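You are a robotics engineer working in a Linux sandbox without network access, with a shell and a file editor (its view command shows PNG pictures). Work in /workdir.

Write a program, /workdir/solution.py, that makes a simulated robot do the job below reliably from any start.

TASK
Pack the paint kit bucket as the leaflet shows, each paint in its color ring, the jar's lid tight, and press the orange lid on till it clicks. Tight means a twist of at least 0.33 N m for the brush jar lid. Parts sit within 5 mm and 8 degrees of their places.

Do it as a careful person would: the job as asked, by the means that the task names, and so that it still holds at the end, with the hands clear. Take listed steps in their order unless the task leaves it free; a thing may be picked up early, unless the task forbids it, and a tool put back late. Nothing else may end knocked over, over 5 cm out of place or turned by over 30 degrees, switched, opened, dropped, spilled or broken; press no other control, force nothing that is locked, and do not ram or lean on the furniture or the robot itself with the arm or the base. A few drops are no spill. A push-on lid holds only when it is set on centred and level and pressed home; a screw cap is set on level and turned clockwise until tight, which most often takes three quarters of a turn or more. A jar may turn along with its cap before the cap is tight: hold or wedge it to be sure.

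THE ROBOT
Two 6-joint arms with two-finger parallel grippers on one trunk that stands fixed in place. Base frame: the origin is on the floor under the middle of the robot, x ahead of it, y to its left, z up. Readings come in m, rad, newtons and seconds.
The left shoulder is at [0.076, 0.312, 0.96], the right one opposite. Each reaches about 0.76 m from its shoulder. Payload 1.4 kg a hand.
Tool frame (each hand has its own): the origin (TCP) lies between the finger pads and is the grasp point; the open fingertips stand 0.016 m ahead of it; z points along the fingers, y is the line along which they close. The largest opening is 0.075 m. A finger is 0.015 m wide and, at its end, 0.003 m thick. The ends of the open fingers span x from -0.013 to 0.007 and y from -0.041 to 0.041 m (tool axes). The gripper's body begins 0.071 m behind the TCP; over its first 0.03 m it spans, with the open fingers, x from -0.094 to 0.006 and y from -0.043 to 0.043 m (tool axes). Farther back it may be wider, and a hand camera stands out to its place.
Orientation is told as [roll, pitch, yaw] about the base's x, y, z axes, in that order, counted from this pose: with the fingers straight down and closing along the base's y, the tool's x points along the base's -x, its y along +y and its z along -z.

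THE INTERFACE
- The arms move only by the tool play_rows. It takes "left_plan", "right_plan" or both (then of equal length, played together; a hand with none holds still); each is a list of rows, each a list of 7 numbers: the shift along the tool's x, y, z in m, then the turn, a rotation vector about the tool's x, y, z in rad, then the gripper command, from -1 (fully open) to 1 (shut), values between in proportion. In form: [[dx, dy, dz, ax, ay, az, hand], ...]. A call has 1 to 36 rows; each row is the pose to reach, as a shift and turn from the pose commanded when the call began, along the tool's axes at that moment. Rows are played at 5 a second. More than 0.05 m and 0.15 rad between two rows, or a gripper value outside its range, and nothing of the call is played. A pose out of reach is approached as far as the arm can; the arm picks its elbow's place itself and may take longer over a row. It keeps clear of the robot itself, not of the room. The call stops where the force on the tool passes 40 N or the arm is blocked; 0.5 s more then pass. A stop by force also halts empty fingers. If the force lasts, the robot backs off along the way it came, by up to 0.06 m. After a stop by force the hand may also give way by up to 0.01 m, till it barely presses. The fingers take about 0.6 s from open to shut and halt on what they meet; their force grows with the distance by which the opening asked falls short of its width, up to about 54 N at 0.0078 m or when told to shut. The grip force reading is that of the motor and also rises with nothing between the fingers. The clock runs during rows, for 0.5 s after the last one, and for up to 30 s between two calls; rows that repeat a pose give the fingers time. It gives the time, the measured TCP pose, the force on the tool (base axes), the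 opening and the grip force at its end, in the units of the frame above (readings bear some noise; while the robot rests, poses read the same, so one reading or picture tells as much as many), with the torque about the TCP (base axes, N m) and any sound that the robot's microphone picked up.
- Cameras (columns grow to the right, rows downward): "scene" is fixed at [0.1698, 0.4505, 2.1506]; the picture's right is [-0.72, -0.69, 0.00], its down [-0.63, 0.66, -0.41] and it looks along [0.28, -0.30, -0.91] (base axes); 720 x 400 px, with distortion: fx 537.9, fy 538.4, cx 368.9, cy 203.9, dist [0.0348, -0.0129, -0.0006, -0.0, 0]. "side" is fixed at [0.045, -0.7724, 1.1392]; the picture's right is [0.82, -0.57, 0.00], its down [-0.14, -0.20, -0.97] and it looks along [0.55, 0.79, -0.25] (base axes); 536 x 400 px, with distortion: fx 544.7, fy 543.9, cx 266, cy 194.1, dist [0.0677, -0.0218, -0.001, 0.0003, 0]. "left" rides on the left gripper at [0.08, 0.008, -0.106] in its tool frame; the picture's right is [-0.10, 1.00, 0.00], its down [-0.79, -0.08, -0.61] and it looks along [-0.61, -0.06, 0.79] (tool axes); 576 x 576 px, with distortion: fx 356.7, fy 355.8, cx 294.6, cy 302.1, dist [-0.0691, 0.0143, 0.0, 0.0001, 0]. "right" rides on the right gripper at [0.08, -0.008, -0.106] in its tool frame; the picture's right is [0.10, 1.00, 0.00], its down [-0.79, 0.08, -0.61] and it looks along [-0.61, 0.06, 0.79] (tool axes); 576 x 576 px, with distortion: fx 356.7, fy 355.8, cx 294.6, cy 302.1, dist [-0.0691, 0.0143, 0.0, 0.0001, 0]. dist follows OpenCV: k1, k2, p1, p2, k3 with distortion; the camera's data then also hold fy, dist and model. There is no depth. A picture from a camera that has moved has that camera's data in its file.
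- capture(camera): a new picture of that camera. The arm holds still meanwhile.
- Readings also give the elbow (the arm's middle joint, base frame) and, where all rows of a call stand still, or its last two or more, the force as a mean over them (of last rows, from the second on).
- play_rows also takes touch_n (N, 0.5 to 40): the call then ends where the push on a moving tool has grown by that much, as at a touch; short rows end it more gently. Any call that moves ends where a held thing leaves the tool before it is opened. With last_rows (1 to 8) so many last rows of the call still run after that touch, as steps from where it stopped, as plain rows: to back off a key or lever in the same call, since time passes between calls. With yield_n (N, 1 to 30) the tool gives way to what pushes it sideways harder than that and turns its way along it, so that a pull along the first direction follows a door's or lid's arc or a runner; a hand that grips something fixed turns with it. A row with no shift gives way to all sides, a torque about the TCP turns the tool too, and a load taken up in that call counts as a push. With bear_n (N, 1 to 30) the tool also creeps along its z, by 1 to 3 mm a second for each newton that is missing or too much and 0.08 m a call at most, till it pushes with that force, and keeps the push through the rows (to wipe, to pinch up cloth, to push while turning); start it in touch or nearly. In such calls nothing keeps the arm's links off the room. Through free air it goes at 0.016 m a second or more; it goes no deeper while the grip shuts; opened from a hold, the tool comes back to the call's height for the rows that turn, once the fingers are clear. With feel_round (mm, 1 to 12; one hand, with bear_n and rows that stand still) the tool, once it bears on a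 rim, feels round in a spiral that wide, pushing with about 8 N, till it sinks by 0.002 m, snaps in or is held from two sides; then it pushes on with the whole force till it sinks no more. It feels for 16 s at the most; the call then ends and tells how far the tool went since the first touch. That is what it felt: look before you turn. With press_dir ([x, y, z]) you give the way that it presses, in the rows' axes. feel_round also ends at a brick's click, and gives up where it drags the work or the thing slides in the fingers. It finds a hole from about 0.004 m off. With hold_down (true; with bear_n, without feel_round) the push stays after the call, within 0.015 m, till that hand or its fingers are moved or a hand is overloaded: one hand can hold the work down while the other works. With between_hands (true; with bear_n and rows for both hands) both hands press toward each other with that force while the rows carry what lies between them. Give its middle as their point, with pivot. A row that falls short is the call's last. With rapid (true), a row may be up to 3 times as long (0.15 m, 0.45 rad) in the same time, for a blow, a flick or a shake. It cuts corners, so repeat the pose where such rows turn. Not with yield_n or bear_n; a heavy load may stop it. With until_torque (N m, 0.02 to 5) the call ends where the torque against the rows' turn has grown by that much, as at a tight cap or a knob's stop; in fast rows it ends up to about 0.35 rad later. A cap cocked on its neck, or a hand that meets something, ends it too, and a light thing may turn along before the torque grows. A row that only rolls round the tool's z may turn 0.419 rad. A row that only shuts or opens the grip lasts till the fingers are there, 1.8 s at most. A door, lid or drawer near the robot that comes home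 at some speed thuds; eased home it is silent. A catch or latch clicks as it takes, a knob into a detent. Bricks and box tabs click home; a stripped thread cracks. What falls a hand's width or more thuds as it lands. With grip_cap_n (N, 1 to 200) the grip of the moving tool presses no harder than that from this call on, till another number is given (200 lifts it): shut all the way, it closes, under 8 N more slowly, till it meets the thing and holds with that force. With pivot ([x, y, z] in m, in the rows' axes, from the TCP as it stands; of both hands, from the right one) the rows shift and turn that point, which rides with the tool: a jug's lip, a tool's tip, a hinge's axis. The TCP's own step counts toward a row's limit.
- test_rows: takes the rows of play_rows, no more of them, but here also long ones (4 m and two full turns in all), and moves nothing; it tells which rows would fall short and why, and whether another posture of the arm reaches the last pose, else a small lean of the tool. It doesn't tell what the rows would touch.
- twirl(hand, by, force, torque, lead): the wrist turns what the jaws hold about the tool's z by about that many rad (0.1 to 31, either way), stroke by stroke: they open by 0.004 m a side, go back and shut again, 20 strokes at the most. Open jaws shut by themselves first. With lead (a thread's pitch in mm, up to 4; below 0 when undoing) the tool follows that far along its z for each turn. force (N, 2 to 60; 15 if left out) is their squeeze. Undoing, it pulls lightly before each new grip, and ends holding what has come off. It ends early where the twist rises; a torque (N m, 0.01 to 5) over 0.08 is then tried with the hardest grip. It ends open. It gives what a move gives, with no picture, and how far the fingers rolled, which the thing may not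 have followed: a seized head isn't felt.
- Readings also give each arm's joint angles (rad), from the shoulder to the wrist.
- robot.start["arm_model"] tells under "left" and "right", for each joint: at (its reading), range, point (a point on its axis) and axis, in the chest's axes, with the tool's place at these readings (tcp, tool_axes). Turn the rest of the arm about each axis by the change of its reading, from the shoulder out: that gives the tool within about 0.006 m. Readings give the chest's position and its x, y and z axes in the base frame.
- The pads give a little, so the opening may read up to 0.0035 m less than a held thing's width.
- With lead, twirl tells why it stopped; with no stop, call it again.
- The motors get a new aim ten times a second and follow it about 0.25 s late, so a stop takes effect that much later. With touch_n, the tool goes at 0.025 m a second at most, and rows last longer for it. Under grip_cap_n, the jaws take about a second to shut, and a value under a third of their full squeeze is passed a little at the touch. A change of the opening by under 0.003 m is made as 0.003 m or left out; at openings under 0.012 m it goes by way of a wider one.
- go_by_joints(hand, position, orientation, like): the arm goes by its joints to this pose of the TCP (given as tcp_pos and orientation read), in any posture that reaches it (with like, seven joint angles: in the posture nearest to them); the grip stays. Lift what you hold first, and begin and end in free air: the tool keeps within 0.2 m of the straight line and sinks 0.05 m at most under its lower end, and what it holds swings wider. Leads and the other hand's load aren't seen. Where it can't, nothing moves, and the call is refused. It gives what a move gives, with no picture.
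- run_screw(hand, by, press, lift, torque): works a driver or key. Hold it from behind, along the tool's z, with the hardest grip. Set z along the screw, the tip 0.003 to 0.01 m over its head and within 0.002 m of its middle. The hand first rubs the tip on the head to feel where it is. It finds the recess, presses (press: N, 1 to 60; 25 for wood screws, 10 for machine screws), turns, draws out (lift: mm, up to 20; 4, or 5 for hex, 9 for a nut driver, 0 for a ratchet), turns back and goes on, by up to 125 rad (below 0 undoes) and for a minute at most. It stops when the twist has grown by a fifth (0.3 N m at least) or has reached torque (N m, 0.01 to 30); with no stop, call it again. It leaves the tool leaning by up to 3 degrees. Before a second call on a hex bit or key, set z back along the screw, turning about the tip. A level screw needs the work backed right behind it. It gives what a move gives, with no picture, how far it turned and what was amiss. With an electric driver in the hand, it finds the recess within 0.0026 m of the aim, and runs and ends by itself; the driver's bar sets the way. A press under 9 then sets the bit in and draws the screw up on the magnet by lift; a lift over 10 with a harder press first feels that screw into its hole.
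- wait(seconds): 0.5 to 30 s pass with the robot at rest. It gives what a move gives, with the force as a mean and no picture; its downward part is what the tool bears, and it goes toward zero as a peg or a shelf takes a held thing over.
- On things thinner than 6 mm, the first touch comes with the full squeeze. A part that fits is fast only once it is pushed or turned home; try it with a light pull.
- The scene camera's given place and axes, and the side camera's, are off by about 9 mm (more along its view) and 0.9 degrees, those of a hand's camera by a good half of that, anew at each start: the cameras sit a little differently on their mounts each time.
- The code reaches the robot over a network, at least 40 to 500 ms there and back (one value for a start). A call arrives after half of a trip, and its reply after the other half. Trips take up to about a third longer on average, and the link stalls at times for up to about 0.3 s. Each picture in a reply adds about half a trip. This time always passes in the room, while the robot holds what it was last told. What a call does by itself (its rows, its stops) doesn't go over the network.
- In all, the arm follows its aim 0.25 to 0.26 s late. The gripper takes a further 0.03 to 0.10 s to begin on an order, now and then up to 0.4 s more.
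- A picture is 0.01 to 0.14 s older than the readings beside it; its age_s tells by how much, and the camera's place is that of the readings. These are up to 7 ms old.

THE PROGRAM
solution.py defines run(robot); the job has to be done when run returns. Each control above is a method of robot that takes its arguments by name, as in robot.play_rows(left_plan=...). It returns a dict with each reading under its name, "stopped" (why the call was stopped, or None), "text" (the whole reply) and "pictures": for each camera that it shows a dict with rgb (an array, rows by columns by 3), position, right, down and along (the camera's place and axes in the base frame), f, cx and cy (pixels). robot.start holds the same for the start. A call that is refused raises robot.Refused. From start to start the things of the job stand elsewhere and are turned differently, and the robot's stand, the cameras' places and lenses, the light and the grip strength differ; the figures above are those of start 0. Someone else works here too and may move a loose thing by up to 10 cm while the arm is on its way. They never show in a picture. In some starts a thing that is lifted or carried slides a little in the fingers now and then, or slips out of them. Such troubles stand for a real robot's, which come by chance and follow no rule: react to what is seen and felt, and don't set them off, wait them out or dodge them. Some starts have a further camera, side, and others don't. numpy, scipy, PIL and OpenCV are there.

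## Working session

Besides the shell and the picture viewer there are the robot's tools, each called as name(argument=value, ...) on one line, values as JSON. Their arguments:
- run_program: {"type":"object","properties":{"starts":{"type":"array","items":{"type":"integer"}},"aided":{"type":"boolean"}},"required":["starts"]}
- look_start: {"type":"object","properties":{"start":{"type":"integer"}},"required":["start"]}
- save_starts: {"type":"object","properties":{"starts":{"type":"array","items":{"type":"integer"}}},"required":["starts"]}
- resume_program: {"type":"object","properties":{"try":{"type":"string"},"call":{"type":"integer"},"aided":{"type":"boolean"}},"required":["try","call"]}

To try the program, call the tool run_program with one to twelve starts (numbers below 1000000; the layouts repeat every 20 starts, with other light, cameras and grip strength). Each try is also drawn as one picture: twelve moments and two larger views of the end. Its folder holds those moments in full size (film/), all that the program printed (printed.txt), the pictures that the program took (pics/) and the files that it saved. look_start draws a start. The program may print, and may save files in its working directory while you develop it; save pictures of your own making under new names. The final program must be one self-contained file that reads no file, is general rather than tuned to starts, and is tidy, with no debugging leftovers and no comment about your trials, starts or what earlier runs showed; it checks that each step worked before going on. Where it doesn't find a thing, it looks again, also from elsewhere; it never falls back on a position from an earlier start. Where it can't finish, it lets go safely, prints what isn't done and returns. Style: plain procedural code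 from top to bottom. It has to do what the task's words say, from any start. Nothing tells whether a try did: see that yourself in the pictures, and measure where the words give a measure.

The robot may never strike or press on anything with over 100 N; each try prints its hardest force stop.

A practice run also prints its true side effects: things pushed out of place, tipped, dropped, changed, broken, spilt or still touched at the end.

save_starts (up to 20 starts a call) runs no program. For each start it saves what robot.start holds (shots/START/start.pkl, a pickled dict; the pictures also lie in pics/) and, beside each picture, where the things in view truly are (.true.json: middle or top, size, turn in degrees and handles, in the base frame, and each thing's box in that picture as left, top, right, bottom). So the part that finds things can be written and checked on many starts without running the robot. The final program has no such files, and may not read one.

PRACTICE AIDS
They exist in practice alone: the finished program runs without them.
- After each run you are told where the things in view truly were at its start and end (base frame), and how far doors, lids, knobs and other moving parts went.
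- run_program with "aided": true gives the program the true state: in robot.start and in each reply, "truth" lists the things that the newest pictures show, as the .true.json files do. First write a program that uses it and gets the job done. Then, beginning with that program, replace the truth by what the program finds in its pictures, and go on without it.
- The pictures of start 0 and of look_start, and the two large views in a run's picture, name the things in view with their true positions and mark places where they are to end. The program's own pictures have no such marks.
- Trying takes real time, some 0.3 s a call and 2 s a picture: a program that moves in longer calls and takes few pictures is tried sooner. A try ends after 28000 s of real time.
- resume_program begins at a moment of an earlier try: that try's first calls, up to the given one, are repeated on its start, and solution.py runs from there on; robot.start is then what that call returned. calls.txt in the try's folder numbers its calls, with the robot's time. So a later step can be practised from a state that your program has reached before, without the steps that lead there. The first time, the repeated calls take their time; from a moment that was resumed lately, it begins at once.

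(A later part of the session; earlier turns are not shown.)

```bash
cd /workdir; ls; wc -l src/*.py; cat build.py
```

```text
__pycache__
build.py
dev.py
devlib.py
lg
lib.py
m.py
off.py
pics
runs
shots
solution.py
src
start0
sub.py
tmp
   88 src/a_geom.py
  174 src/b_shapes.py
  183 src/c_state.py
  347 src/d_sight.py
  174 src/e_move.py
  113 src/f_plan.py
  132 src/g_find.py
  191 src/h_carry.py
   55 src/j_job.py
   96 src/z_dev.py
 1553 total
import sys,glob
parts=[open(f).read().rstrip('\n') for f in sorted(glob.glob('/workdir/src/[a-y]_*.py'))]
open('/workdir/lib.py','w').write('\n\n\n'.join(parts)+'\n')
if len(sys.argv)>1 and sys.argv[1]=='final': open('/workdir/solution.py','w').write('\n\n\n'.join(parts)+'\n')
elif len(sys.argv)>1:
    parts.append(open('/workdir/src/z_dev.py').read())
    for a in sys.argv[1:]:
        if a.endswith('.py'): parts.append(open(a).read())
        elif '=' in a: parts.append(a)
    open('/workdir/solution.py','w').write('\n\n\n'.join(parts)+'\n')
```

```bash
cd /workdir; cat src/a_geom.py src/b_shapes.py src/c_state.py
```

```text
"""Packs the paint kit bucket in the order of its leaflet.

Every thing is a small model of prisms. Each picture is matched to the models' edges, and one Kalman filter
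keeps the poses of the things together with the errors of the arms and cameras. The world frame is the base
frame lowered or raised so that the mat lies at z = 0.
"""
from types import SimpleNamespace as Record

import cv2
import numpy as np
from scipy.spatial.transform import Rotation

MM = 0.001
DEG = np.pi / 180
X, Y, Z = np.eye(3)
HANDS = ("left", "right")


# ---------------------------------------------------------------- frames

def frame(p=(0, 0, 0), R=np.eye(3)):
    p, R = np.asarray(p, float), np.asarray(R)
    T = np.zeros(np.broadcast_shapes(p.shape[:-1], R.shape[:-2]) + (4, 4))
    T[..., :3, :3], T[..., :3, 3], T[..., 3, 3] = R, p, 1
    return T


def turn(v):
    """Rotation matrices of rotation vectors."""
    v = np.array(v, float)
    return Rotation.from_rotvec(v.reshape(-1, 3)).as_matrix().reshape(v.shape + (3,))


def spin(axis, angle):
    return frame(R=turn(np.multiply.outer(angle, axis)))


def rotvec(R):
    return Rotation.from_matrix(R[..., :3, :3].reshape(-1, 3, 3)).as_rotvec().reshape(R.shape[:-2] + (3,))


def inv(T):
    return np.linalg.inv(T)


def apply(T, P):
    if T.ndim == 2:
        return np.asarray(P) @ T[:3, :3].T + T[:3, 3]
    return np.asarray(P) @ np.swapaxes(T[..., :3, :3], -1, -2) + T[..., None, :3, 3]


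def nudged(T, d):
    """T shifted by d[:3] and turned about its own origin by d[3:], both in the outer axes."""
    return frame(T[..., :3, 3] + d[..., :3], turn(d[..., 3:]) @ T[..., :3, :3])


def gap(A, B):
    """The nudge that takes A to B."""
    return np.concatenate([B[..., :3, 3] - A[..., :3, 3], rotvec(B @ inv(A))], -1)


def raised(T, dz):
    return frame(np.multiply.outer(dz, Z)) @ T


def norm(v):
    return np.linalg.norm(v, axis=-1)


def unit(v):
    return v / np.maximum(norm(v), 1e-12)[..., None]


def wrap(a, period=2 * np.pi):
    return (a + period / 2) % period - period / 2


def yaw_of(T):
    return np.arctan2(T[1, 0] - T[0, 1], T[0, 0] + T[1, 1])


def tilt_of(T):
    return np.arccos(np.clip(T[2, 2], -1, 1))


def between(a, b, n):
    """n even steps from a to b, without a."""
    return a + np.multiply.outer(np.arange(1, n + 1) / n, np.subtract(b, a))
# ---------------------------------------------------------------- the parts of the kit (sizes in mm)

GREY, WHITE, BLACK = (125, 125, 125), (190, 189, 187), (45, 45, 48)
WOOD, SLATE, ORANGE, TEAL = (175, 145, 105), (80, 88, 97), (200, 100, 52), (62, 139, 149)
PAINTS = dict(yellow=(180, 155, 52), orange=(195, 104, 45), red=(175, 56, 53),
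              purple=(98, 66, 135), blue=(57, 92, 168), green=(62, 114, 69))
HOLES = dict(jar=(-36, -68, 22.3), varnish=(38, -68, 19.3),
             yellow=(-39, -23, 16.3), orange=(-39, 23, 16.3), red=(-39, 69, 16.3),
             purple=(39, -23, 16.3), blue=(39, 23, 16.3), green=(39, 69, 16.3))
LYING = frame((0, 0, 8 * MM), turn(-X * np.pi / 2))


def solid(colour, hx, hy, r, z0, z1, x=0, y=0, holes=(), T=np.eye(4), edges="tbs"):
    """An upright prism over a rounded rectangle. edges names its visible outlines: top, bottom, sides."""
    hx, hy, r, z0, z1, x, y = np.array([hx, hy, r, z0, z1, x, y]) * MM
    a = np.linspace(0, 2 * np.pi, 24, endpoint=False)
    n = np.c_[np.cos(a), np.sin(a), 0 * a]
    d = np.abs(n[:, 0]) * (hx - r) + np.abs(n[:, 1]) * (hy - r) + r + n[:, 0] * x + n[:, 1] * y
    return Record(colour=np.array(colour, float), half=np.array([hx, hy]), r=r, z0=z0, z1=z1, mid=np.array([x, y]),
                  holes=holes, edges=edges, T=T, normals=np.r_[n, [Z, -Z]], offsets=np.r_[d, z1, -z0])


def disc(colour, r, z0, z1, x=0, y=0, **more):
    return solid(colour, r, r, r, z0, z1, x, y, **more)


def kit_shapes():
    """The solids of each thing, about the middle of its foot, with y along its length."""
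    def bore(name, edges):
        x, y, r = HOLES[name]
        return disc((95, 75, 55), r, 4, 200, x, y, edges=edges)

    def well(edges):
        return solid(WHITE, 70, 100.5, 22, 4, 200, edges=edges)

    def mouth(edges):
        return disc((52, 64, 72), 17.6, 3, 200, edges=edges)

    shade = np.multiply(SLATE, 0.7)
    shapes = dict(
        mat=[solid(GREY, 191, 440.4, 0, -3, 0, edges="t")],
        lid=[solid(ORANGE, 84, 114, 35.5, 0, 14.6), solid(ORANGE, 7, 44.7, 3, 14.6, 39)],
        caddy=[solid(WOOD, 66, 96, 20.5, 0, 28.5, holes=[bore(n, "" if n in PAINTS else "t") for n in HOLES]),
               solid(WOOD, 5.1, 40, 3.2, 28.5, 84),
               *[disc(c, 21.5, 28.5, 28.9, *HOLES[n][:2], holes=[bore(n, "t")], edges="t") for n, c in PAINTS.items()]],
        tray=[solid(SLATE, 74.5, 104.5, 27, 0, 12,
                    holes=[*[solid(shade, 15.6, 77.6, 0, 3, 200, x, edges="t") for x in (-46, 46)],
                           *[disc(shade, 17.7, 3, 200, 0, y, edges="t") for y in (-66, 66)]]),
              solid(SLATE, 4.4, 27.8, 1, 12, 34)],
        bucket=[solid(WHITE, 79.2, 109.7, 31, 92, 135.5, edges="ts",
                      holes=[solid(WHITE, 76.6, 107.1, 28.5, 98.5, 200, edges="t"), well("")]),
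                solid(WHITE, 72, 102.5, 24, 0, 98.5, holes=[well("tb")], edges="bs")],
        cap=[disc(TEAL, 22.5, 0, 16)])
    for k in "12":
        shapes["brush " + k] = [disc(WOOD, 7.9, -75.3, 25.5, T=LYING), solid(BLACK, 13, 8, 1, 25.5, 63, T=LYING, edges="bs"),
                                solid(BLACK, 13, 1.2, 1, 63, 75, T=LYING, edges="t")]
    for k in "12":
        shapes["dauber " + k] = [disc((180, 164, 85), 16, 0, 12), disc(WOOD, 7, 12, 30)]
    for name, c in reversed(PAINTS.items()):
        shapes[name] = [disc(np.multiply(c, 0.7), 15, 0, 14.4, edges="bs"), disc(WHITE, 15, 14.4, 39.4),
                        disc(c, 15, 39.4, 56, edges="s"), disc(c, 13, 56, 82, edges="ts")]
    shapes["varnish"] = [disc(WHITE, 18, 0, 56, edges="bs"), disc(WHITE, 15.5, 56, 61.5, edges=""), disc(BLACK, 15.5, 61.5, 82)]
    shapes["jar"] = [disc((88, 106, 116), 21, 0, 62, holes=[mouth("")], edges="bs"),
                     disc((135, 165, 190), 19.4, 62, 76, holes=[mouth("t")], edges="ts")]
    return shapes


def outline(s, step):
    """Points round a solid's cross-section, with their outward normals."""
    core = s.half - s.r
    P, N = [], []
    for k, corner in enumerate([(1, 1), (-1, 1), (-1, -1), (1, -1)]):
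        if s.r > 2 * MM:
            m = max(1, round(s.r * np.pi / 2 / step))
            a = (k + (np.arange(m) + 0.5) / m) * np.pi / 2
            N.append(np.c_[np.cos(a), np.sin(a)])
            P.append(corner * core + s.r * N[-1])
        m = int(2 * core[k % 2] / step)
        n = np.array([np.cos((k + 1) * np.pi / 2), np.sin((k + 1) * np.pi / 2)])
        t = ((np.arange(m) + 0.5) / max(m, 1) * 2 - 1) * core[k % 2]
        N.append(np.tile(n, (m, 1)))
        P.append(n * s.half + t[:, None] * [-n[1], n[0]])
    return np.concatenate(P) + s.mid, np.concatenate(N)


def skin_of(shape):
    """Points spread over a thing's sides."""
    P = []
    for s in shape:
        ring = outline(s, min(12 * MM, s.half.min()))[0] if s.z1 - s.z0 > MM else np.zeros((0, 2))
        for z in np.linspace(s.z0, s.z1, 2 + int((s.z1 - s.z0) / 0.03)):
            P.append(apply(s.T, np.c_[ring, np.full(len(ring), z)]))
    return np.concatenate(P)


def outside(s, P):
    """How far points lie outside a solid; negative inside."""
    q = np.abs(P[:, :2] - s.mid) - (s.half - s.r)
    side = norm(np.maximum(q, 0)) + np.minimum(q.max(1), 0) - s.r
    ends = np.maximum(s.z0 - P[:, 2], P[:, 2] - s.z1)
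    d = np.hypot(np.maximum(side, 0), np.maximum(ends, 0)) + np.minimum(np.maximum(side, ends), 0)
    for hole in s.holes:
        d = np.maximum(d, -outside(hole, P))
    return d


def room(things, P, far=0.04):
    """How far points P (..., 3) lie from the nearest of these things, up to far."""
    flat = P.reshape(-1, 3)
    d = np.full(len(flat), far)
    for t in things:
        local = apply(inv(t.T), flat)
        k = np.flatnonzero(((local > t.low - far) & (local < t.high + far)).all(1))
        for s in t.shape if len(k) else ():
            d[k] = np.minimum(d[k], outside(s, apply(inv(s.T), local[k])))
    return d.reshape(P.shape[:-1])


def span(s, eye, D):
    """Where rays enter and leave a solid, and the normals that face them there."""
    slope = D @ s.normals.T
    t = (s.offsets - s.normals @ eye) / np.where(np.abs(slope) < 1e-9, 1e-9, slope)
    near, far = np.where(slope < 0, t, -9.0), np.where(slope < 0, 9.0, t)
    return near.max(1), far.min(1), s.normals[near.argmax(1)], -s.normals[far.argmin(1)]


def cast(things, eye, D):
    """Distance, expected colour and owner of what unit rays D from the eye meet first."""
    depth, owner = np.full(len(D), 9.0), np.full(len(D), -1)
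    colour = np.tile([110.0, 135.0, 118.0] if any(t.name == "mat" for t in things) else np.array(GREY, float), (len(D), 1))
    for index, thing in enumerate(things):
        for s in thing.shape:
            T = thing.T @ s.T
            origin, along = apply(inv(T), eye), D @ T[:3, :3]
            mid, size = np.r_[s.mid, (s.z0 + s.z1) / 2] - origin, norm(np.r_[s.half, (s.z1 - s.z0) / 2])
            k = np.flatnonzero((mid @ mid - (along @ mid) ** 2 < size ** 2) & (along @ mid > -size))
            if not len(k):
                continue
            t0, t1, n, _ = span(s, origin, along[k])
            c = np.tile(s.colour, (len(k), 1))
            for hole in s.holes:
                h0, h1, _, wall = span(hole, origin, along[k])
                m = (h0 <= t0 + 1e-6) & (h1 > t0)
                t0[m], n[m], c[m] = h1[m], wall[m], hole.colour
            m = (t0 < t1) & (t0 > 0) & (t0 < depth[k])
            light = 0.72 + 0.28 * (n[m] @ T[2, :3])
            depth[k[m]], colour[k[m]], owner[k[m]] = t0[m], c[m] * light[:, None], index
    return depth, colour, owner


def edges_of(thing, eye, step):
    """Points and tangents, in the thing's own frame, of the edges that may show from the eye."""
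    P, D = [], []
    for s in thing.shape:
        e = apply(inv(thing.T @ s.T), eye)[:2]
        points, tangents = [np.zeros((0, 3))], [np.zeros((0, 3))]
        for part in (s, *s.holes):
            p, n = outline(part, step)
            for letter, z in (("t", min(part.z1, s.z1)), ("b", part.z0)):
                if letter in part.edges:
                    points.append(np.c_[p, np.full(len(p), z)])
                    tangents.append(np.c_[-n[:, 1], n[:, 0], np.zeros(len(p))])
            corners = np.array([(1, 1), (-1, 1), (-1, -1), (1, -1)]) * (part.half - part.r) + part.mid
            v, ahead = corners - e, np.arctan2(*(part.mid - e)[::-1])
            for side in (1, -1) if "s" in part.edges and norm(v).min() > part.r * 1.05 else ():
                a = wrap(np.arctan2(v[:, 1], v[:, 0]) - ahead) + side * np.arcsin(part.r / norm(v))
                i = np.argmax(side * a)
                q = corners[i] + side * part.r * np.array([-np.sin(a[i] + ahead), np.cos(a[i] + ahead)])
                m = max(1, int((part.z1 - part.z0) / step))
                points.append(np.c_[np.tile(q, (m, 1)), part.z0 + (np.arange(m) + 0.5) / m * (part.z1 - part.z0)])
                tangents.append(np.tile(Z, (m, 1)))
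        P.append(apply(s.T, np.concatenate(points)))
        D.append(np.concatenate(tangents) @ s.T[:3, :3].T)
    return np.concatenate(P), np.concatenate(D)
# ---------------------------------------------------------------- the arms' model

JOINTS = [0, 1, 3, 4, 5, 6]
DOWN = frame(R=np.diag([-1.0, 1.0, -1.0]))
PLAY = np.array([7, 24, 13, 9, 11, 10]) * 1e-3
STIFFNESS = np.array([80, 80, 80, 10, 10, 10])


def new_arm(start, hand):
    model, chest = start["arm_model"][hand], np.array(start["chest position"])
    arm = Record(name=hand, zero=np.array(model["at"])[JOINTS], limits=np.array(model["range"])[JOINTS],
                 points=np.array(model["point"])[JOINTS] + chest, axes=unit(np.array(model["axis"])[JOINTS]),
                 tool=frame(model["tcp"] + chest, turn(rotvec(np.transpose(model["tool_axes"])))))
    arm.limits[2, 0] = 0.42
    arm.skews = np.cross(np.eye(3), arm.axes[:, None])
    arm.q, arm.aim, arm.way, arm.side = arm.zero.copy(), arm.zero.copy(), np.zeros(6), np.zeros(6)
    arm.opening, arm.grip, arm.holds, arm.mount_support = start[hand + "_opening"], -1.0, None, 0.0
    picture = start["pictures"][hand]
    arm.given_mount = arm.mount = inv(tool_reading(start, hand)) @ camera_frame(picture)
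    return arm


def tool_reading(reply, hand):
    return frame(reply[hand + "_tcp_pos"], Rotation.from_euler("xyz", reply[hand + "_orientation"]).as_matrix()) @ DOWN


def chain(arm, q):
    """The tool's pose, and each joint's point and axis, for joint angles q (..., 6)."""
    R, t = np.tile(np.eye(3), q.shape[:-1] + (1, 1)), np.zeros(q.shape[:-1] + (3,))
    points, axes = [], []
    for j, K in enumerate(arm.skews):
        points.append(R @ arm.points[j] + t)
        axes.append(R @ arm.axes[j])
        a = (q[..., j] - arm.zero[j])[..., None, None]
        R = R @ (np.eye(3) + np.sin(a) * K + (1 - np.cos(a)) * K @ K)
        t = points[-1] - R @ arm.points[j]
    return frame(t, R) @ arm.tool, np.stack(points, -2), np.stack(axes, -2)


def solve(arm, goal, near=None):
    """Joint angles for tool poses as the motors read them, and their least distance from a joint's limit."""
    goal = goal.reshape(-1, 4, 4)
    if near is None:
        bearing = np.arctan2(*(goal[:, :2, 3] - arm.points[0, :2]).T[::-1])
        q = np.tile([0, 0.7, 1.0, 1.0, np.pi / 2, 0], (len(goal), 1))
        q[:, 0], q[:, 5] = bearing, wrap(bearing - np.arctan2(-goal[:, 0, 1], goal[:, 1, 1]))
    else:
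        q = near + np.zeros((len(goal), 6))
    for _ in range(16):
        T, points, axes = chain(arm, q)
        miss = gap(T, goal) * [1, 1, 1, 0.2, 0.2, 0.2]
        if np.abs(miss).max() < 1e-6:
            break
        J = np.concatenate([np.cross(axes, T[:, None, :3, 3] - points), 0.2 * axes], -1)
        step = (J @ np.linalg.solve(np.swapaxes(J, 1, 2) @ J + 2e-5 * np.eye(6), miss[..., None]))[..., 0]
        q = q + step / np.maximum(1, np.abs(step).max(1) / 0.4)[:, None]
        q[:, 2] = np.maximum(q[:, 2], 0.2)
    margin = np.minimum(q - arm.limits[:, 0], arm.limits[:, 1] - q).min(1)
    return q, np.where(norm(miss) < MM, margin, -1)


def bends(arm, q, way):
    """What each joint's true angle depends on: a constant, the weight that it bears and the way it last turned."""
    T, points, axes = chain(arm, q)
    masses = [(points[..., 1, :] + points[..., 2, :]) / 2, (points[..., 2, :] + points[..., 3, :]) / 2,
              points[..., 4, :], points[..., 5, :], T[..., :3, :] @ [-0.04, 0, -0.09, 1]]
    torque = 0
    for k, (p, weight) in enumerate(zip(masses, (14, 10, 4.5, 3.5, 6.5))):
        torque = torque + (np.cross(p[..., None, :] - points, -weight * Z) * axes).sum(-1) * (np.arange(6) <= k + 1)
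    return np.stack([np.ones_like(q), torque, way + 0 * q], -2)


# ---------------------------------------------------------------- what is known, and how well

ON_MAT = np.array([1, 1, 0.04, 0.15, 0.15, 12])
SHAKE = np.array([1, 1, 1, 4, 4, 4]) * 1e-3


def add_slot(w, spread, mean=0.0):
    """Appends unknowns to the filter and returns their indices."""
    slot = len(w.x) + np.arange(len(spread))
    w.x = np.r_[w.x, mean + np.zeros(len(spread))]
    w.P = np.pad(w.P, (0, len(spread)))
    w.P[slot, slot] = np.square(spread)
    return slot


def new_world(robot):
    start = robot.start
    w = Record(robot=robot, x=np.zeros(0), P=np.zeros((0, 0)), level=0.75, arms={}, cameras={}, things={},
               random=np.random.default_rng(0), reply=start)
    w.base = add_slot(w, [0, 0, 0.04, 0.002, 0.002, 0])
    for hand in HANDS:
        arm = w.arms[hand] = new_arm(start, hand)
        arm.joint_slot = add_slot(w, np.array([[10, 15, 15, 35, 35, 35], [0, 2, 3, 10, 8, 8], [1.5, 1, 1, 2, 2, 2]]).ravel() * 1e-3,
                                  np.r_[np.zeros(12), -3, -0.7, -0.7, -2, -2.5, -2.5] * 1e-3)
        arm.slots = [add_slot(w, [0.003] * 3 + [0.006] * 3) for _ in range(2)] + [add_slot(w, SHAKE)]
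    for name, picture in start["pictures"].items():
        if name not in HANDS:
            w.cameras[name] = Record(local=camera_frame(picture), slot=add_slot(w, [0.012] * 3 + [0.016] * 3))
    for name, shape in kit_shapes().items():
        skin = skin_of(shape)
        w.things[name] = Record(name=name, shape=shape, skin=skin, low=skin.min(0), high=skin.max(0), parent=None,
                                local=np.eye(4), T=np.eye(4), slot=add_slot(w, np.zeros(6)), known=False, doubted=False)
    refresh(w, w.x)
    return w


def follow(node, local, slot, x):
    """A frame that rides on another: its pose, and how its twist depends on the unknowns."""
    T, G = node[0] @ nudged(local, x[slot]), node[1].copy()
    R = node[0][:3, :3]
    G[:3, slot[:3]] += R
    G[3:, slot[3:]] += R
    G[:3, slot[3:]] += np.cross(T[:3, 3], R.T).T
    return T, G


def node_of(w, name, x):
    """Pose and twist dependence of the world (None), the base, a hand, a fixed camera or a thing."""
    if name is None:
        return np.eye(4), np.zeros((6, len(x)))
    if name == "base":
        return follow(node_of(w, None, x), frame(-w.level * Z), w.base, x)
    if name in w.cameras:
        return follow(node_of(w, "base", x), w.cameras[name].local, w.cameras[name].slot, x)
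    if name in w.things:
        thing = w.things[name]
        return follow(node_of(w, thing.parent, x), thing.local, thing.slot, x)
    arm, base = w.arms[name], node_of(w, "base", x)
    factors = bends(arm, arm.q, arm.way)
    T, points, axes = chain(arm, arm.q + (factors * x[arm.joint_slot].reshape(3, 6)).sum(0))
    node = follow(base, T, arm.slots[0], x)
    node[1][:, arm.joint_slot] += np.tile(np.c_[np.cross(apply(base[0], points), axes), axes].T, 3) * factors.ravel()
    for slot in arm.slots[1:]:
        node = follow(node, np.eye(4), slot, x)
    return node


def refresh(w, x):
    """Brings the poses of the hands and things in line with the unknowns x."""
    for name, item in (*w.arms.items(), *w.things.items()):
        item.T, item.G = node_of(w, name, x)


def true_tool(w, arm, q):
    """Where the tool truly is at the readings q (..., 6)."""
    q = q + (bends(arm, q, arm.way) * w.x[arm.joint_slot].reshape(3, 6)).sum(-2)
    inner = nudged(np.eye(4), w.x[arm.slots[1]]) @ nudged(np.eye(4), w.x[arm.slots[2]])
    return node_of(w, "base", w.x)[0] @ nudged(chain(arm, q)[0], w.x[arm.slots[0]]) @ inner


def reach(w, arm, T, near=None):
    """The readings at which the tool truly is at the poses T, and their margin to the joints' limits."""
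    inner = nudged(np.eye(4), w.x[arm.slots[1]]) @ nudged(np.eye(4), w.x[arm.slots[2]])
    q, margin = solve(arm, nudged(inv(node_of(w, "base", w.x)[0]) @ T @ inv(inner), -w.x[arm.slots[0]]), near)
    error, reading = w.x[arm.joint_slot].reshape(3, 6), q
    for _ in range(2):
        reading = q - (bends(arm, reading, arm.way) * error).sum(-2)
    return reading, np.where(margin < 0, margin, np.minimum(reading - arm.limits[:, 0], arm.limits[:, 1] - reading).min(1))


def loosen(w, slot, spread):
    w.P[slot, slot] += np.square(spread)


def put(w, name, parent, T, spread):
    """Takes a thing to be at T, give or take spread (mm, mrad; in the parent's axes), riding on the parent."""
    thing = w.things[name]
    thing.parent, thing.local = parent, inv(node_of(w, parent, w.x)[0]) @ T
    thing.known, thing.doubted = True, False
    w.x[thing.slot], w.P[thing.slot, :], w.P[:, thing.slot] = 0, 0, 0
    loosen(w, thing.slot, np.multiply(spread, 1e-3))
    refresh(w, w.x)


def known(w, but=()):
    return [t for t in w.things.values() if t.known and t.name not in but]


def family(w, name):
    """A thing and all that rides on it."""
    return [name] + [n for t in w.things.values() if t.parent == name for n in family(w, t.name)]
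```

```bash
cd /workdir; cat src/d_sight.py
```

```text
# ---------------------------------------------------------------- pictures

FINGER = np.array([(-42.5, 1.3, -31.1), (-16.5, -0.2, -0.9), (-4.2, -0.1, 13.4), (5.8, 0, 13.7),
                   (7.3, 2.2, 13.3), (8, 6.6, -15), (8.7, 20.8, -50.9)]) * MM
FINGER_ROOT = np.array([(-66, 2, -57), (8.7, 24, -58), (8.7, 26, -72), (8.7, 2, -72), (-66, 2, -72)]) * MM


def camera_frame(picture):
    return frame(picture["position"], turn(rotvec(np.c_[picture["right"], picture["down"], picture["along"]])))


def project(pic, C, P):
    """Pixels of points P for the picture's lens standing at C."""
    Q = ((P - C[:3, 3]) @ C[:3, :3]).astype(P.dtype)
    z = np.maximum(Q[..., 2], 1e-3)
    x, y = Q[..., 0] / z, Q[..., 1] / z
    k1, k2, p1, p2 = pic.dist[:4].tolist()
    r = np.minimum(x * x + y * y, 2.0)
    g = 1 + k1 * r + k2 * r * r
    return np.stack([x * g + 2 * p1 * x * y + p2 * (r + 2 * x * x),
                     y * g + 2 * p2 * x * y + p1 * (r + 2 * y * y)], -1) * np.diag(pic.K)[:2] + pic.K[:2, 2]


def rays(pic, C, uv):
    xy = cv2.undistortPoints(uv.reshape(-1, 1, 2), pic.K, pic.dist)[:, 0]
    return unit(np.c_[xy, np.ones(len(xy))]) @ C[:3, :3].T


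def sample(image, uv):
    flat = np.asarray(uv, np.float32).reshape(len(uv), -1, 2)
    return cv2.remap(image, flat, None, cv2.INTER_LINEAR, borderMode=cv2.BORDER_REPLICATE).reshape(uv.shape[:-1] + image.shape[2:])


def tone(rgb):
    """Log brightness and two log colour ratios: steps in them do not depend on exposure or colour cast."""
    g = np.log(np.asarray(rgb, np.float32) + 10)
    return np.stack([0.7 * g.mean(-1), g[..., 0] - g[..., 1], (g[..., 0] + g[..., 1]) / 2 - g[..., 2]], -1)


def on_fingers(P, opening):
    """Points given for one finger, with y from its pad outward, placed on both."""
    return [(P + Y * opening / 2) * [1, side, 1] for side in (1, -1)]


def prepare(w, camera, picture):
    """A picture made ready for matching, with the hand's own gripper masked out."""
    image = cv2.GaussianBlur(picture["rgb"].astype(np.float32), (0, 0), 0.6)
    pic = Record(camera=camera, image=image, tones={}, dist=np.array(picture.get("dist", np.zeros(5)), float),
                 K=np.array([[picture["f"], 0, picture["cx"]], [0, picture.get("fy", picture["f"]), picture["cy"]], [0, 0, 1]]))
    clear = np.zeros(image.shape[:2], np.uint8)
    clear[1:-1, 1:-1] = 1
    if camera in HANDS:
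        arm = w.arms[camera]
        if arm.mount_support < 0.85 and arm.opening > 0.07:
            find_mount(arm, pic)
        body = np.array([(x, y, z) for x in (-90, 10) for y in (-62, 62) for z in (-70, -100)]) * MM
        for part in (*on_fingers(np.r_[FINGER, FINGER_ROOT], arm.opening), body):
            cv2.fillConvexPoly(clear, cv2.convexHull(project(pic, arm.mount, part).round().astype(np.int32)), 0)
    pic.clear = cv2.erode(clear, np.ones((7, 7), np.uint8)).astype(np.float32)
    pic.C = camera_node(w, camera, w.x)[0]
    return pic


def find_mount(arm, pic):
    """Finds where a hand's camera truly sits from the outline of the open fingers."""
    corners = [between(a, b, 2 * n)[::2] for a, b, n in zip(FINGER, FINGER[1:], (10, 8, 4, 1, 8, 16))]
    tangent = np.concatenate([np.tile(b - a, (len(c), 1)) for a, b, c in zip(FINGER, FINGER[1:], corners)])
    P, D = np.concatenate(on_fingers(np.concatenate(corners), arm.opening)), np.r_[tangent, tangent * [-1, 1, -1]]
    along = unit(project(pic, arm.given_mount, P + 1e-3 * D) - project(pic, arm.given_mount, P))
    n, grey = np.c_[along[:, 1], -along[:, 0]], pic.image.mean(-1)
    shifts = np.mgrid[-18:19:1.5, -12:13:1.5, -18:19:1.5].reshape(3, -1).T * MM
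    uv = project(pic, arm.given_mount, P - shifts[:, None])
    rise = np.clip(np.log((sample(grey, uv + 3 * n) + 10) / (sample(grey, uv - 3 * n) + 10)), -0.2, 0.5)
    d = np.r_[shifts[rise.mean(1).argmax()], 0, 0, 0]
    prior = np.diag(1 / np.square([0.006] * 3 + [0.004] * 3))
    for width in (5, 3, 2, 2):
        uv, s = project(pic, nudged(arm.given_mount, d), P), np.arange(-width - 1, width + 1.1, 0.5)
        line = sample(grey, uv[:, None] + s[:, None] * n[:, None])
        slope = line[:, 2:] - line[:, :-2]
        offset = s[1:-1][slope.argmax(1)]
        weight = np.clip((slope.max(1) - 2) / 4, 0, 1) / (1 + (2 * offset / width) ** 2)
        J = np.stack([((project(pic, nudged(arm.given_mount, d + e), P) - uv) * n).sum(1) / 1e-5 for e in np.eye(6) * 1e-5], 1)
        d = d + np.linalg.solve((J.T * weight) @ J + prior, (J.T * weight) @ offset - prior @ d)
    if weight.mean() > arm.mount_support:
        arm.mount, arm.mount_support = nudged(arm.given_mount, d), weight.mean()


def camera_node(w, camera, x):
    T, G = node_of(w, camera, x)
    return (T @ w.arms[camera].mount if camera in HANDS else T), G


def visible_edges(pic, C, things, among, count=None):
    """Edge points of things that should show among the others, each with the step in tone expected across it."""
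    eye, found = C[:3, 3], []
    for thing in things:
        pitch = np.clip(norm(thing.T[:3, 3] - eye) / pic.K[0, 0] * 3, 3 * MM, 5 * MM) * (1 + 5 * thing.high[1])
        local, tangent = edges_of(thing, eye, pitch)
        P = apply(thing.T, local)
        uv = project(pic, C, P)
        k = np.flatnonzero(((P - eye) @ C[:3, 2] > 0.03) & (sample(pic.clear, uv) > 0.99))
        along = unit(project(pic, C, P[k] + 1e-4 * tangent[k] @ thing.T[:3, :3].T) - uv[k])
        found.append((np.full(len(k), [t.name for t in among].index(thing.name)), local[k], P[k], uv[k], along[:, ::-1] * [-1, 1]))
    who, local, P, uv, n = (np.concatenate(column) for column in zip(*found))
    k, step = np.zeros(0, int), np.zeros((0, 3))
    if len(who):
        hits = cast(among, eye, rays(pic, C, np.r_[uv + 0.8 * n, uv - 0.8 * n]))
        depth, colour, owner = (a.reshape(2, len(who), *a.shape[1:]) for a in hits)
        step, beyond = tone(colour[0]) - tone(colour[1]), depth - norm(P - eye)
        k = np.flatnonzero((beyond.min(0) > -0.012) & (np.abs(beyond).min(0) < 0.012) & (owner == who).any(0) & (norm(step) > 0.06))
    if count and len(k) > count:
        k = k[np.linspace(0, len(k) - 1, count).astype(int)]
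    names = np.array([t.name for t in among])
    return Record(who=names[who[k]], local=local[k], P=P[k], n=n[k], step=step[k])


def likeness(pic, C, P, edges, width):
    """For each set of places P (sets, points, 3) of the edge points, how well the picture agrees, up to 1."""
    if width not in pic.tones:
        pic.tones[width] = tone(cv2.GaussianBlur(pic.image, (0, 0), 0.4 * width))
    uv, n, step = project(pic, C, P.astype(np.float32)), edges.n, edges.step.astype(np.float32)
    seen = sample(pic.tones[width], uv + width * n) - sample(pic.tones[width], uv - width * n)
    like = 2 * np.einsum("spc,pc->sp", seen, step) / (np.einsum("spc,spc->sp", seen, seen) + (step ** 2).sum(-1) + 0.02)
    return (like * sample(pic.clear, uv)).mean(1)


def best_twist(w, pic, C, edges, spread):
    """The small motion of some edge points, drawn from a covariance of twists, that suits the picture best."""
    values, vectors = np.linalg.eigh(spread)
    root, P = vectors * np.sqrt(np.maximum(values, 0)), edges.P
    stray = max(norm(project(pic, C, P + t[:3] + np.cross(t[3:], P)) - project(pic, C, P)).mean() for t in root.T)
    best, scale = np.zeros(6), 1.2
    while stray * scale > 1.5:
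        draws = np.r_[[best], best + scale * w.random.normal(size=(1500 if stray * scale > 6 else 300, 6))]
        twists = draws @ root.T
        moved = apply(frame(twists[:, :3], np.eye(3) + np.cross(np.eye(3), twists[:, None, 3:])), P)
        width = 8 if stray * scale > 20 else 4 if stray * scale > 6 else 2
        best = draws[(likeness(pic, C, moved, edges, width) - 0.002 * (draws ** 2).sum(1)).argmax()]
        scale *= 0.4
    return root @ best


def find_edges(pic, uv, n, step, width):
    """For each point the offset along n of the edge most like the expected one, and how sure that is."""
    s = np.arange(-width - 2, width + 2.1)
    line = uv[:, None] + s[:, None] * n[:, None]
    rgb = sum(sample(pic.image, line + k * n[:, None, ::-1] * [-1, 1]) for k in (-1.5, 0, 1.5)) / 3
    tones = tone(rgb)
    seen, raw = tones[:, 2:] - tones[:, :-2], norm(rgb[:, 2:] - rgb[:, :-2])
    size = norm(seen)
    like = (seen * unit(step)[:, None]).sum(-1) / np.maximum(size, 1e-6)
    peak = np.pad((raw[:, 1:-1] >= raw[:, :-2]) & (raw[:, 1:-1] > raw[:, 2:]), ((0, 0), (1, 1)))
    wanted = np.clip(0.3 * norm(step), 0.04, 0.25)[:, None]
    score = peak * np.clip((like - 0.3) / 0.6, 0, 1) * size ** 2 / (size ** 2 + wanted ** 2) * (sample(pic.clear, line[:, 1:-1]) > 0.99)
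    i = np.clip((score * np.exp(-0.5 * (s[1:-1] / (0.8 * width)) ** 2)).argmax(1), 1, raw.shape[1] - 2)
    k = np.arange(len(uv))
    a, b, c = raw[k, i - 1], raw[k, i], raw[k, i + 1]
    return s[1:-1][i] + np.clip(0.5 * (a - c) / np.minimum(a - 2 * b + c, -1e-6), -0.5, 0.5), score[k, i]


def rough_fit(w, pic):
    """A first guess of the unknowns: the camera is lined up with the scene, then each unsure thing by itself."""
    x, things = w.x.copy(), known(w)
    C, view = camera_node(w, pic.camera, x)
    standing = [t for t in things if t.parent not in HANDS]
    edges = visible_edges(pic, C, standing, things, 250)
    if len(edges.who) > 20:
        G = np.mean([w.things[name].G for name in edges.who], 0) - view
        spread = G @ w.P @ G.T
        x += w.P @ G.T @ np.linalg.solve(spread + 1e-10 * np.eye(6), best_twist(w, pic, C, edges, spread))
    for thing in things:
        own = w.P[np.ix_(thing.slot, thing.slot)]
        if np.trace(own[:3, :3]) > (1.5 * MM) ** 2:
            refresh(w, x)
            C, G = camera_node(w, pic.camera, x)[0], thing.G[:, thing.slot]
            edges = visible_edges(pic, C, [thing], things, 80)
            if len(edges.who) > 12:
                x[thing.slot] += np.linalg.solve(G, best_twist(w, pic, C, edges, G @ own @ G.T))
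    return x


def fit(w, pic):
    """Updates the filter from a picture. Returns the share of each thing's edges that was found, and their number."""
    x, things, widths = rough_fit(w, pic), known(w), (6, 4, 3, 2, 2) if pic.camera in HANDS else (3, 2, 2)
    for i, width in enumerate(widths):
        refresh(w, x)
        C, view = camera_node(w, pic.camera, x)
        if i % 2 == 0:
            edges = visible_edges(pic, C, things, things)
        H, pull, support = np.zeros_like(w.P), np.zeros(len(x)), {}
        for name in np.unique(edges.who):
            k, thing = edges.who == name, w.things[name]
            P, n = apply(thing.T, edges.local[k]), edges.n[k]
            uv = project(pic, C, P)
            offset, sure = find_edges(pic, uv, n, edges.step[k], width)
            weight = sure / (1 + (offset / (0.4 * width)) ** 2)
            support[name] = ((sure > 0.3) & (np.abs(offset) < 0.6 * width)).mean(), len(P)
            weight *= np.clip((support[name][0] - 0.25) / 0.2, 0, 1) / (1 + weight.sum() / 60)
            g = np.stack([((project(pic, C, P + e) - uv) * n).sum(1) / 1e-5 for e in np.eye(3) * 1e-5], 1)
            J, G = np.c_[g, np.cross(P, g)] / 0.8, thing.G - view
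            H += G.T @ ((J.T * weight) @ J) @ G
            pull += G.T @ ((J.T * weight) @ offset) / 0.8
        after = np.linalg.solve(np.eye(len(x)) + w.P @ H, w.P)
        x = w.x + after @ (pull + H @ (x - w.x))
    w.x, w.P, pic.C = x, (after + after.T) / 2, camera_node(w, pic.camera, x)[0]
    refresh(w, x)
    return support


def take_picture(w, camera):
    return prepare(w, camera, w.robot.capture(camera=camera)["pictures"][camera])


def leeway(thing):
    """How a thing is apt to shift, per unit of shift: in the fingers, in its seat or on the mat."""
    if thing.parent in HANDS:
        return np.array([1, 0.1, 1, 3, 20, 3])
    return np.array([1, 1, 1, 12, 12, 12]) if thing.parent else ON_MAT


def matched(support, names):
    """The share of these things' edges that was found."""
    shares, counts = np.array([support[name] for name in names if name in support] + [(0, 1)]).T
    return np.average(shares, weights=counts)


def look(w, camera):
    """Takes a picture and learns from it. What fits badly is given more freedom in a second go."""
    if camera in HANDS:
        loosen(w, w.arms[camera].slots[2], 0.25 * SHAKE)
    for thing in known(w):
        loosen(w, thing.slot, leeway(thing) * (0.7 if thing.parent in HANDS else 0.1) * MM)
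    pic, before = take_picture(w, camera), (w.x.copy(), w.P.copy())
    pic.support = fit(w, pic)
    poor = [name for name, (share, count) in pic.support.items() if share < 0.4 and count > 15 and name != "mat"]
    if poor:
        first = w.x, w.P, pic.C
        w.x, w.P = before
        for name in poor:
            loosen(w, w.things[name].slot, leeway(w.things[name]) * 5 * MM)
        if camera in HANDS and matched(pic.support, w.things) < 0.45:
            loosen(w, w.arms[camera].slots[2], 3 * SHAKE)
        refresh(w, w.x)
        second = fit(w, pic)
        if any(matched(second, [name]) > 0.5 for name in poor) and matched(second, w.things) > matched(pic.support, w.things):
            pic.support = second
        else:
            w.x, w.P, pic.C = first
            refresh(w, w.x)
    return pic


# ---------------------------------------------------------------- searching for things

TURNS = dict(mat=2, lid=2, tray=2, bucket=2, caddy=1)


def symmetry(name):
    """In how many turns about its upright axis a thing is the same; 24 stands for round."""
    return TURNS.get(name, 1 if name.startswith("brush") else 24)


def grey_of(w, pic, C):
    """The tone that the grey mat has in this picture."""
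    mat = w.things["mat"]
    P = np.mgrid[-0.18:0.18:0.01, -0.43:0.43:0.01, 0:1].reshape(3, -1).T
    P = apply(mat.T, P) if mat.known else P + [0.58, 0, 0]
    uv = project(pic, C, P[room(known(w, ["mat"]), P) > 0.01])
    uv = uv[sample(pic.clear, uv) > 0.99]
    return np.median(tone(sample(pic.image, uv) if len(uv) > 50 else pic.image.reshape(-1, 3)), 0)


def patches(pic, C, thing, others=()):
    """Points on and closely round a thing, with the tones that they should have with the thing and without it."""
    uv = project(pic, C, apply(thing.T, thing.skin))
    low, high = np.clip([uv.min(0), uv.max(0)], 0, pic.clear.shape[::-1])
    rim = 0.1 * (high - low).min() + 1
    pitch = np.sqrt(np.prod(high - low + 2 * rim) / (400 if others else 110))
    uv = np.stack(np.meshgrid(*[np.arange(a - rim, b + rim, pitch) for a, b in zip(low, high)]), -1).reshape(-1, 2)
    D = rays(pic, C, uv)
    depth, colour, _ = cast([thing], C[:3, 3], D)
    behind, backdrop, _ = cast(others, C[:3, 3], D)
    own = depth < behind
    glossy = [np.hypot(colour, gloss * (colour.max(1, keepdims=True) > 70)) for gloss in (0, 60, 100)]
    return Record(P=C[:3, 3] + D * np.where(own, depth, -C[2, 3] / np.minimum(D[:, 2], -0.05))[:, None], own=own,
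                  present=tone(np.where(own[:, None], glossy, backdrop)) - tone(GREY), absent=tone([backdrop]) - tone(GREY))


def presence(pic, C, P, patch, grey):
    """For each set of places P (sets, points, 3) of the patches, how much better the colours fit with the thing: -1 to 1."""
    uv = project(pic, C, P.astype(np.float32))
    seen, clear = tone(sample(pic.image, uv)) - grey, sample(pic.clear, uv)
    weight = np.where(patch.own, 1, 0.3)
    without, within = ((((seen - model[:, None]) ** 2 @ [0.5, 1, 1]).min(0) * clear + 0.01) @ weight
                       for model in (patch.absent, patch.present))
    return (without - within) / (without + within)


def vacant(w, name, P, need=0.01):
    """Whether no other thing stands on the points P of the mat."""
    return room(known(w, ["mat", *family(w, name)]), P * [1, 1, 0] + 6 * MM * Z) > need


def search(w, pic, name, centre, radius, rest=np.eye(4)):
    """The pose on the mat, within a radius (x, y) of a centre, in which a thing suits the picture best, and how well."""
    probe, C = Record(**vars(w.things[name])), pic.C
    size = norm(np.ptp(apply(rest, probe.skin), axis=0)[:2]) / 2
    pixel = norm(np.r_[centre, 0] - C[:3, 3]) / pic.K[0, 0]
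    pitch = 4 * MM if size < 0.06 else 6 * MM if size < 0.2 else 10 * MM
    width = max(1.5, round(0.8 * pitch / pixel))
    period = 2 * np.pi / (symmetry(name) if rest[2, 2] > 0.9 else 1)
    yaws = np.arange(0, period, 2 * pitch / size) if period > 1 else [0.0]
    tiles = np.ceil(2 * np.array(radius) / (min(60 * pixel, 0.2) * (1 if size < 0.045 else 3)))
    anchors = [c + (np.arange(m) + 0.5 - m / 2) * 2 * r / m for c, r, m in zip(centre, radius, tiles)]
    shifts = np.stack(np.meshgrid(*[np.arange(-r, r, pitch) for r in radius / tiles], [0]), -1).reshape(-1, 3)
    others, grey, found = known(w, family(w, name)), grey_of(w, pic, C), []
    for anchor in np.stack(np.meshgrid(*anchors, [0]), -1).reshape(-1, 3):
        free = shifts[vacant(w, name, anchor + shifts)]
        for yaw in yaws if len(free) else ():
            probe.T = frame(anchor) @ spin(Z, yaw) @ rest
            edges = visible_edges(pic, C, [probe], [probe], 40 if size < 0.06 else 70)
            if len(edges.who) > 12:
                like = likeness(pic, C, edges.P + free[:, None], edges, width)
                k, patch = np.argsort(-like)[:40], patches(pic, C, probe)
                like = like[k] + presence(pic, C, patch.P + free[k, None], patch, grey) * (name != "mat")
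                rival = np.where(norm(free[k] - free[k[like.argmax()]]) > 0.02, like, -9).argmax()
                found += [(like[i], frame(free[k[i]]) @ probe.T) for i in {like.argmax(), rival}]
    best = -9, None
    for _, probe.T in sorted(found, key=lambda f: -f[0])[:10]:
        edges = visible_edges(pic, C, [probe], [probe, *others], 120)
        if len(edges.who) > 12:
            G = follow((np.eye(4), np.zeros((6, 6))), probe.T, np.arange(6), np.zeros(6))[1] * [1, 1, 0, 0, 0, 1 / size] * pitch
            twist = best_twist(w, pic, C, edges, G @ G.T)
            probe.T = nudged(probe.T, np.r_[twist[:3] + np.cross(twist[3:], probe.T[:3, 3]), twist[3:]])
            in_view = sample(pic.clear, project(pic, C, apply(probe.T, probe.skin))).mean()
            best = max(best, (min(1, in_view / 0.7) * agreement(pic, C, probe, others, grey), probe.T), key=lambda f: f[0])
    return best


def agreement(pic, C, thing, others, grey):
    """How well a thing's edges and colours show in a picture: near 0 if it isn't there, over 1 if it plainly is."""
    edges, patch = visible_edges(pic, C, [thing], [thing, *others], 150), patches(pic, C, thing, others)
    if len(edges.who) < 12:
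        return 0.0
    offset, sure = find_edges(pic, project(pic, C, edges.P), edges.n, edges.step, 2)
    share = (sure / (1 + (offset / 1.5) ** 4)).mean()
    return 2 * share if thing.name in ("mat", "bucket") else share + presence(pic, C, patch.P[None], patch, grey)[0]
```

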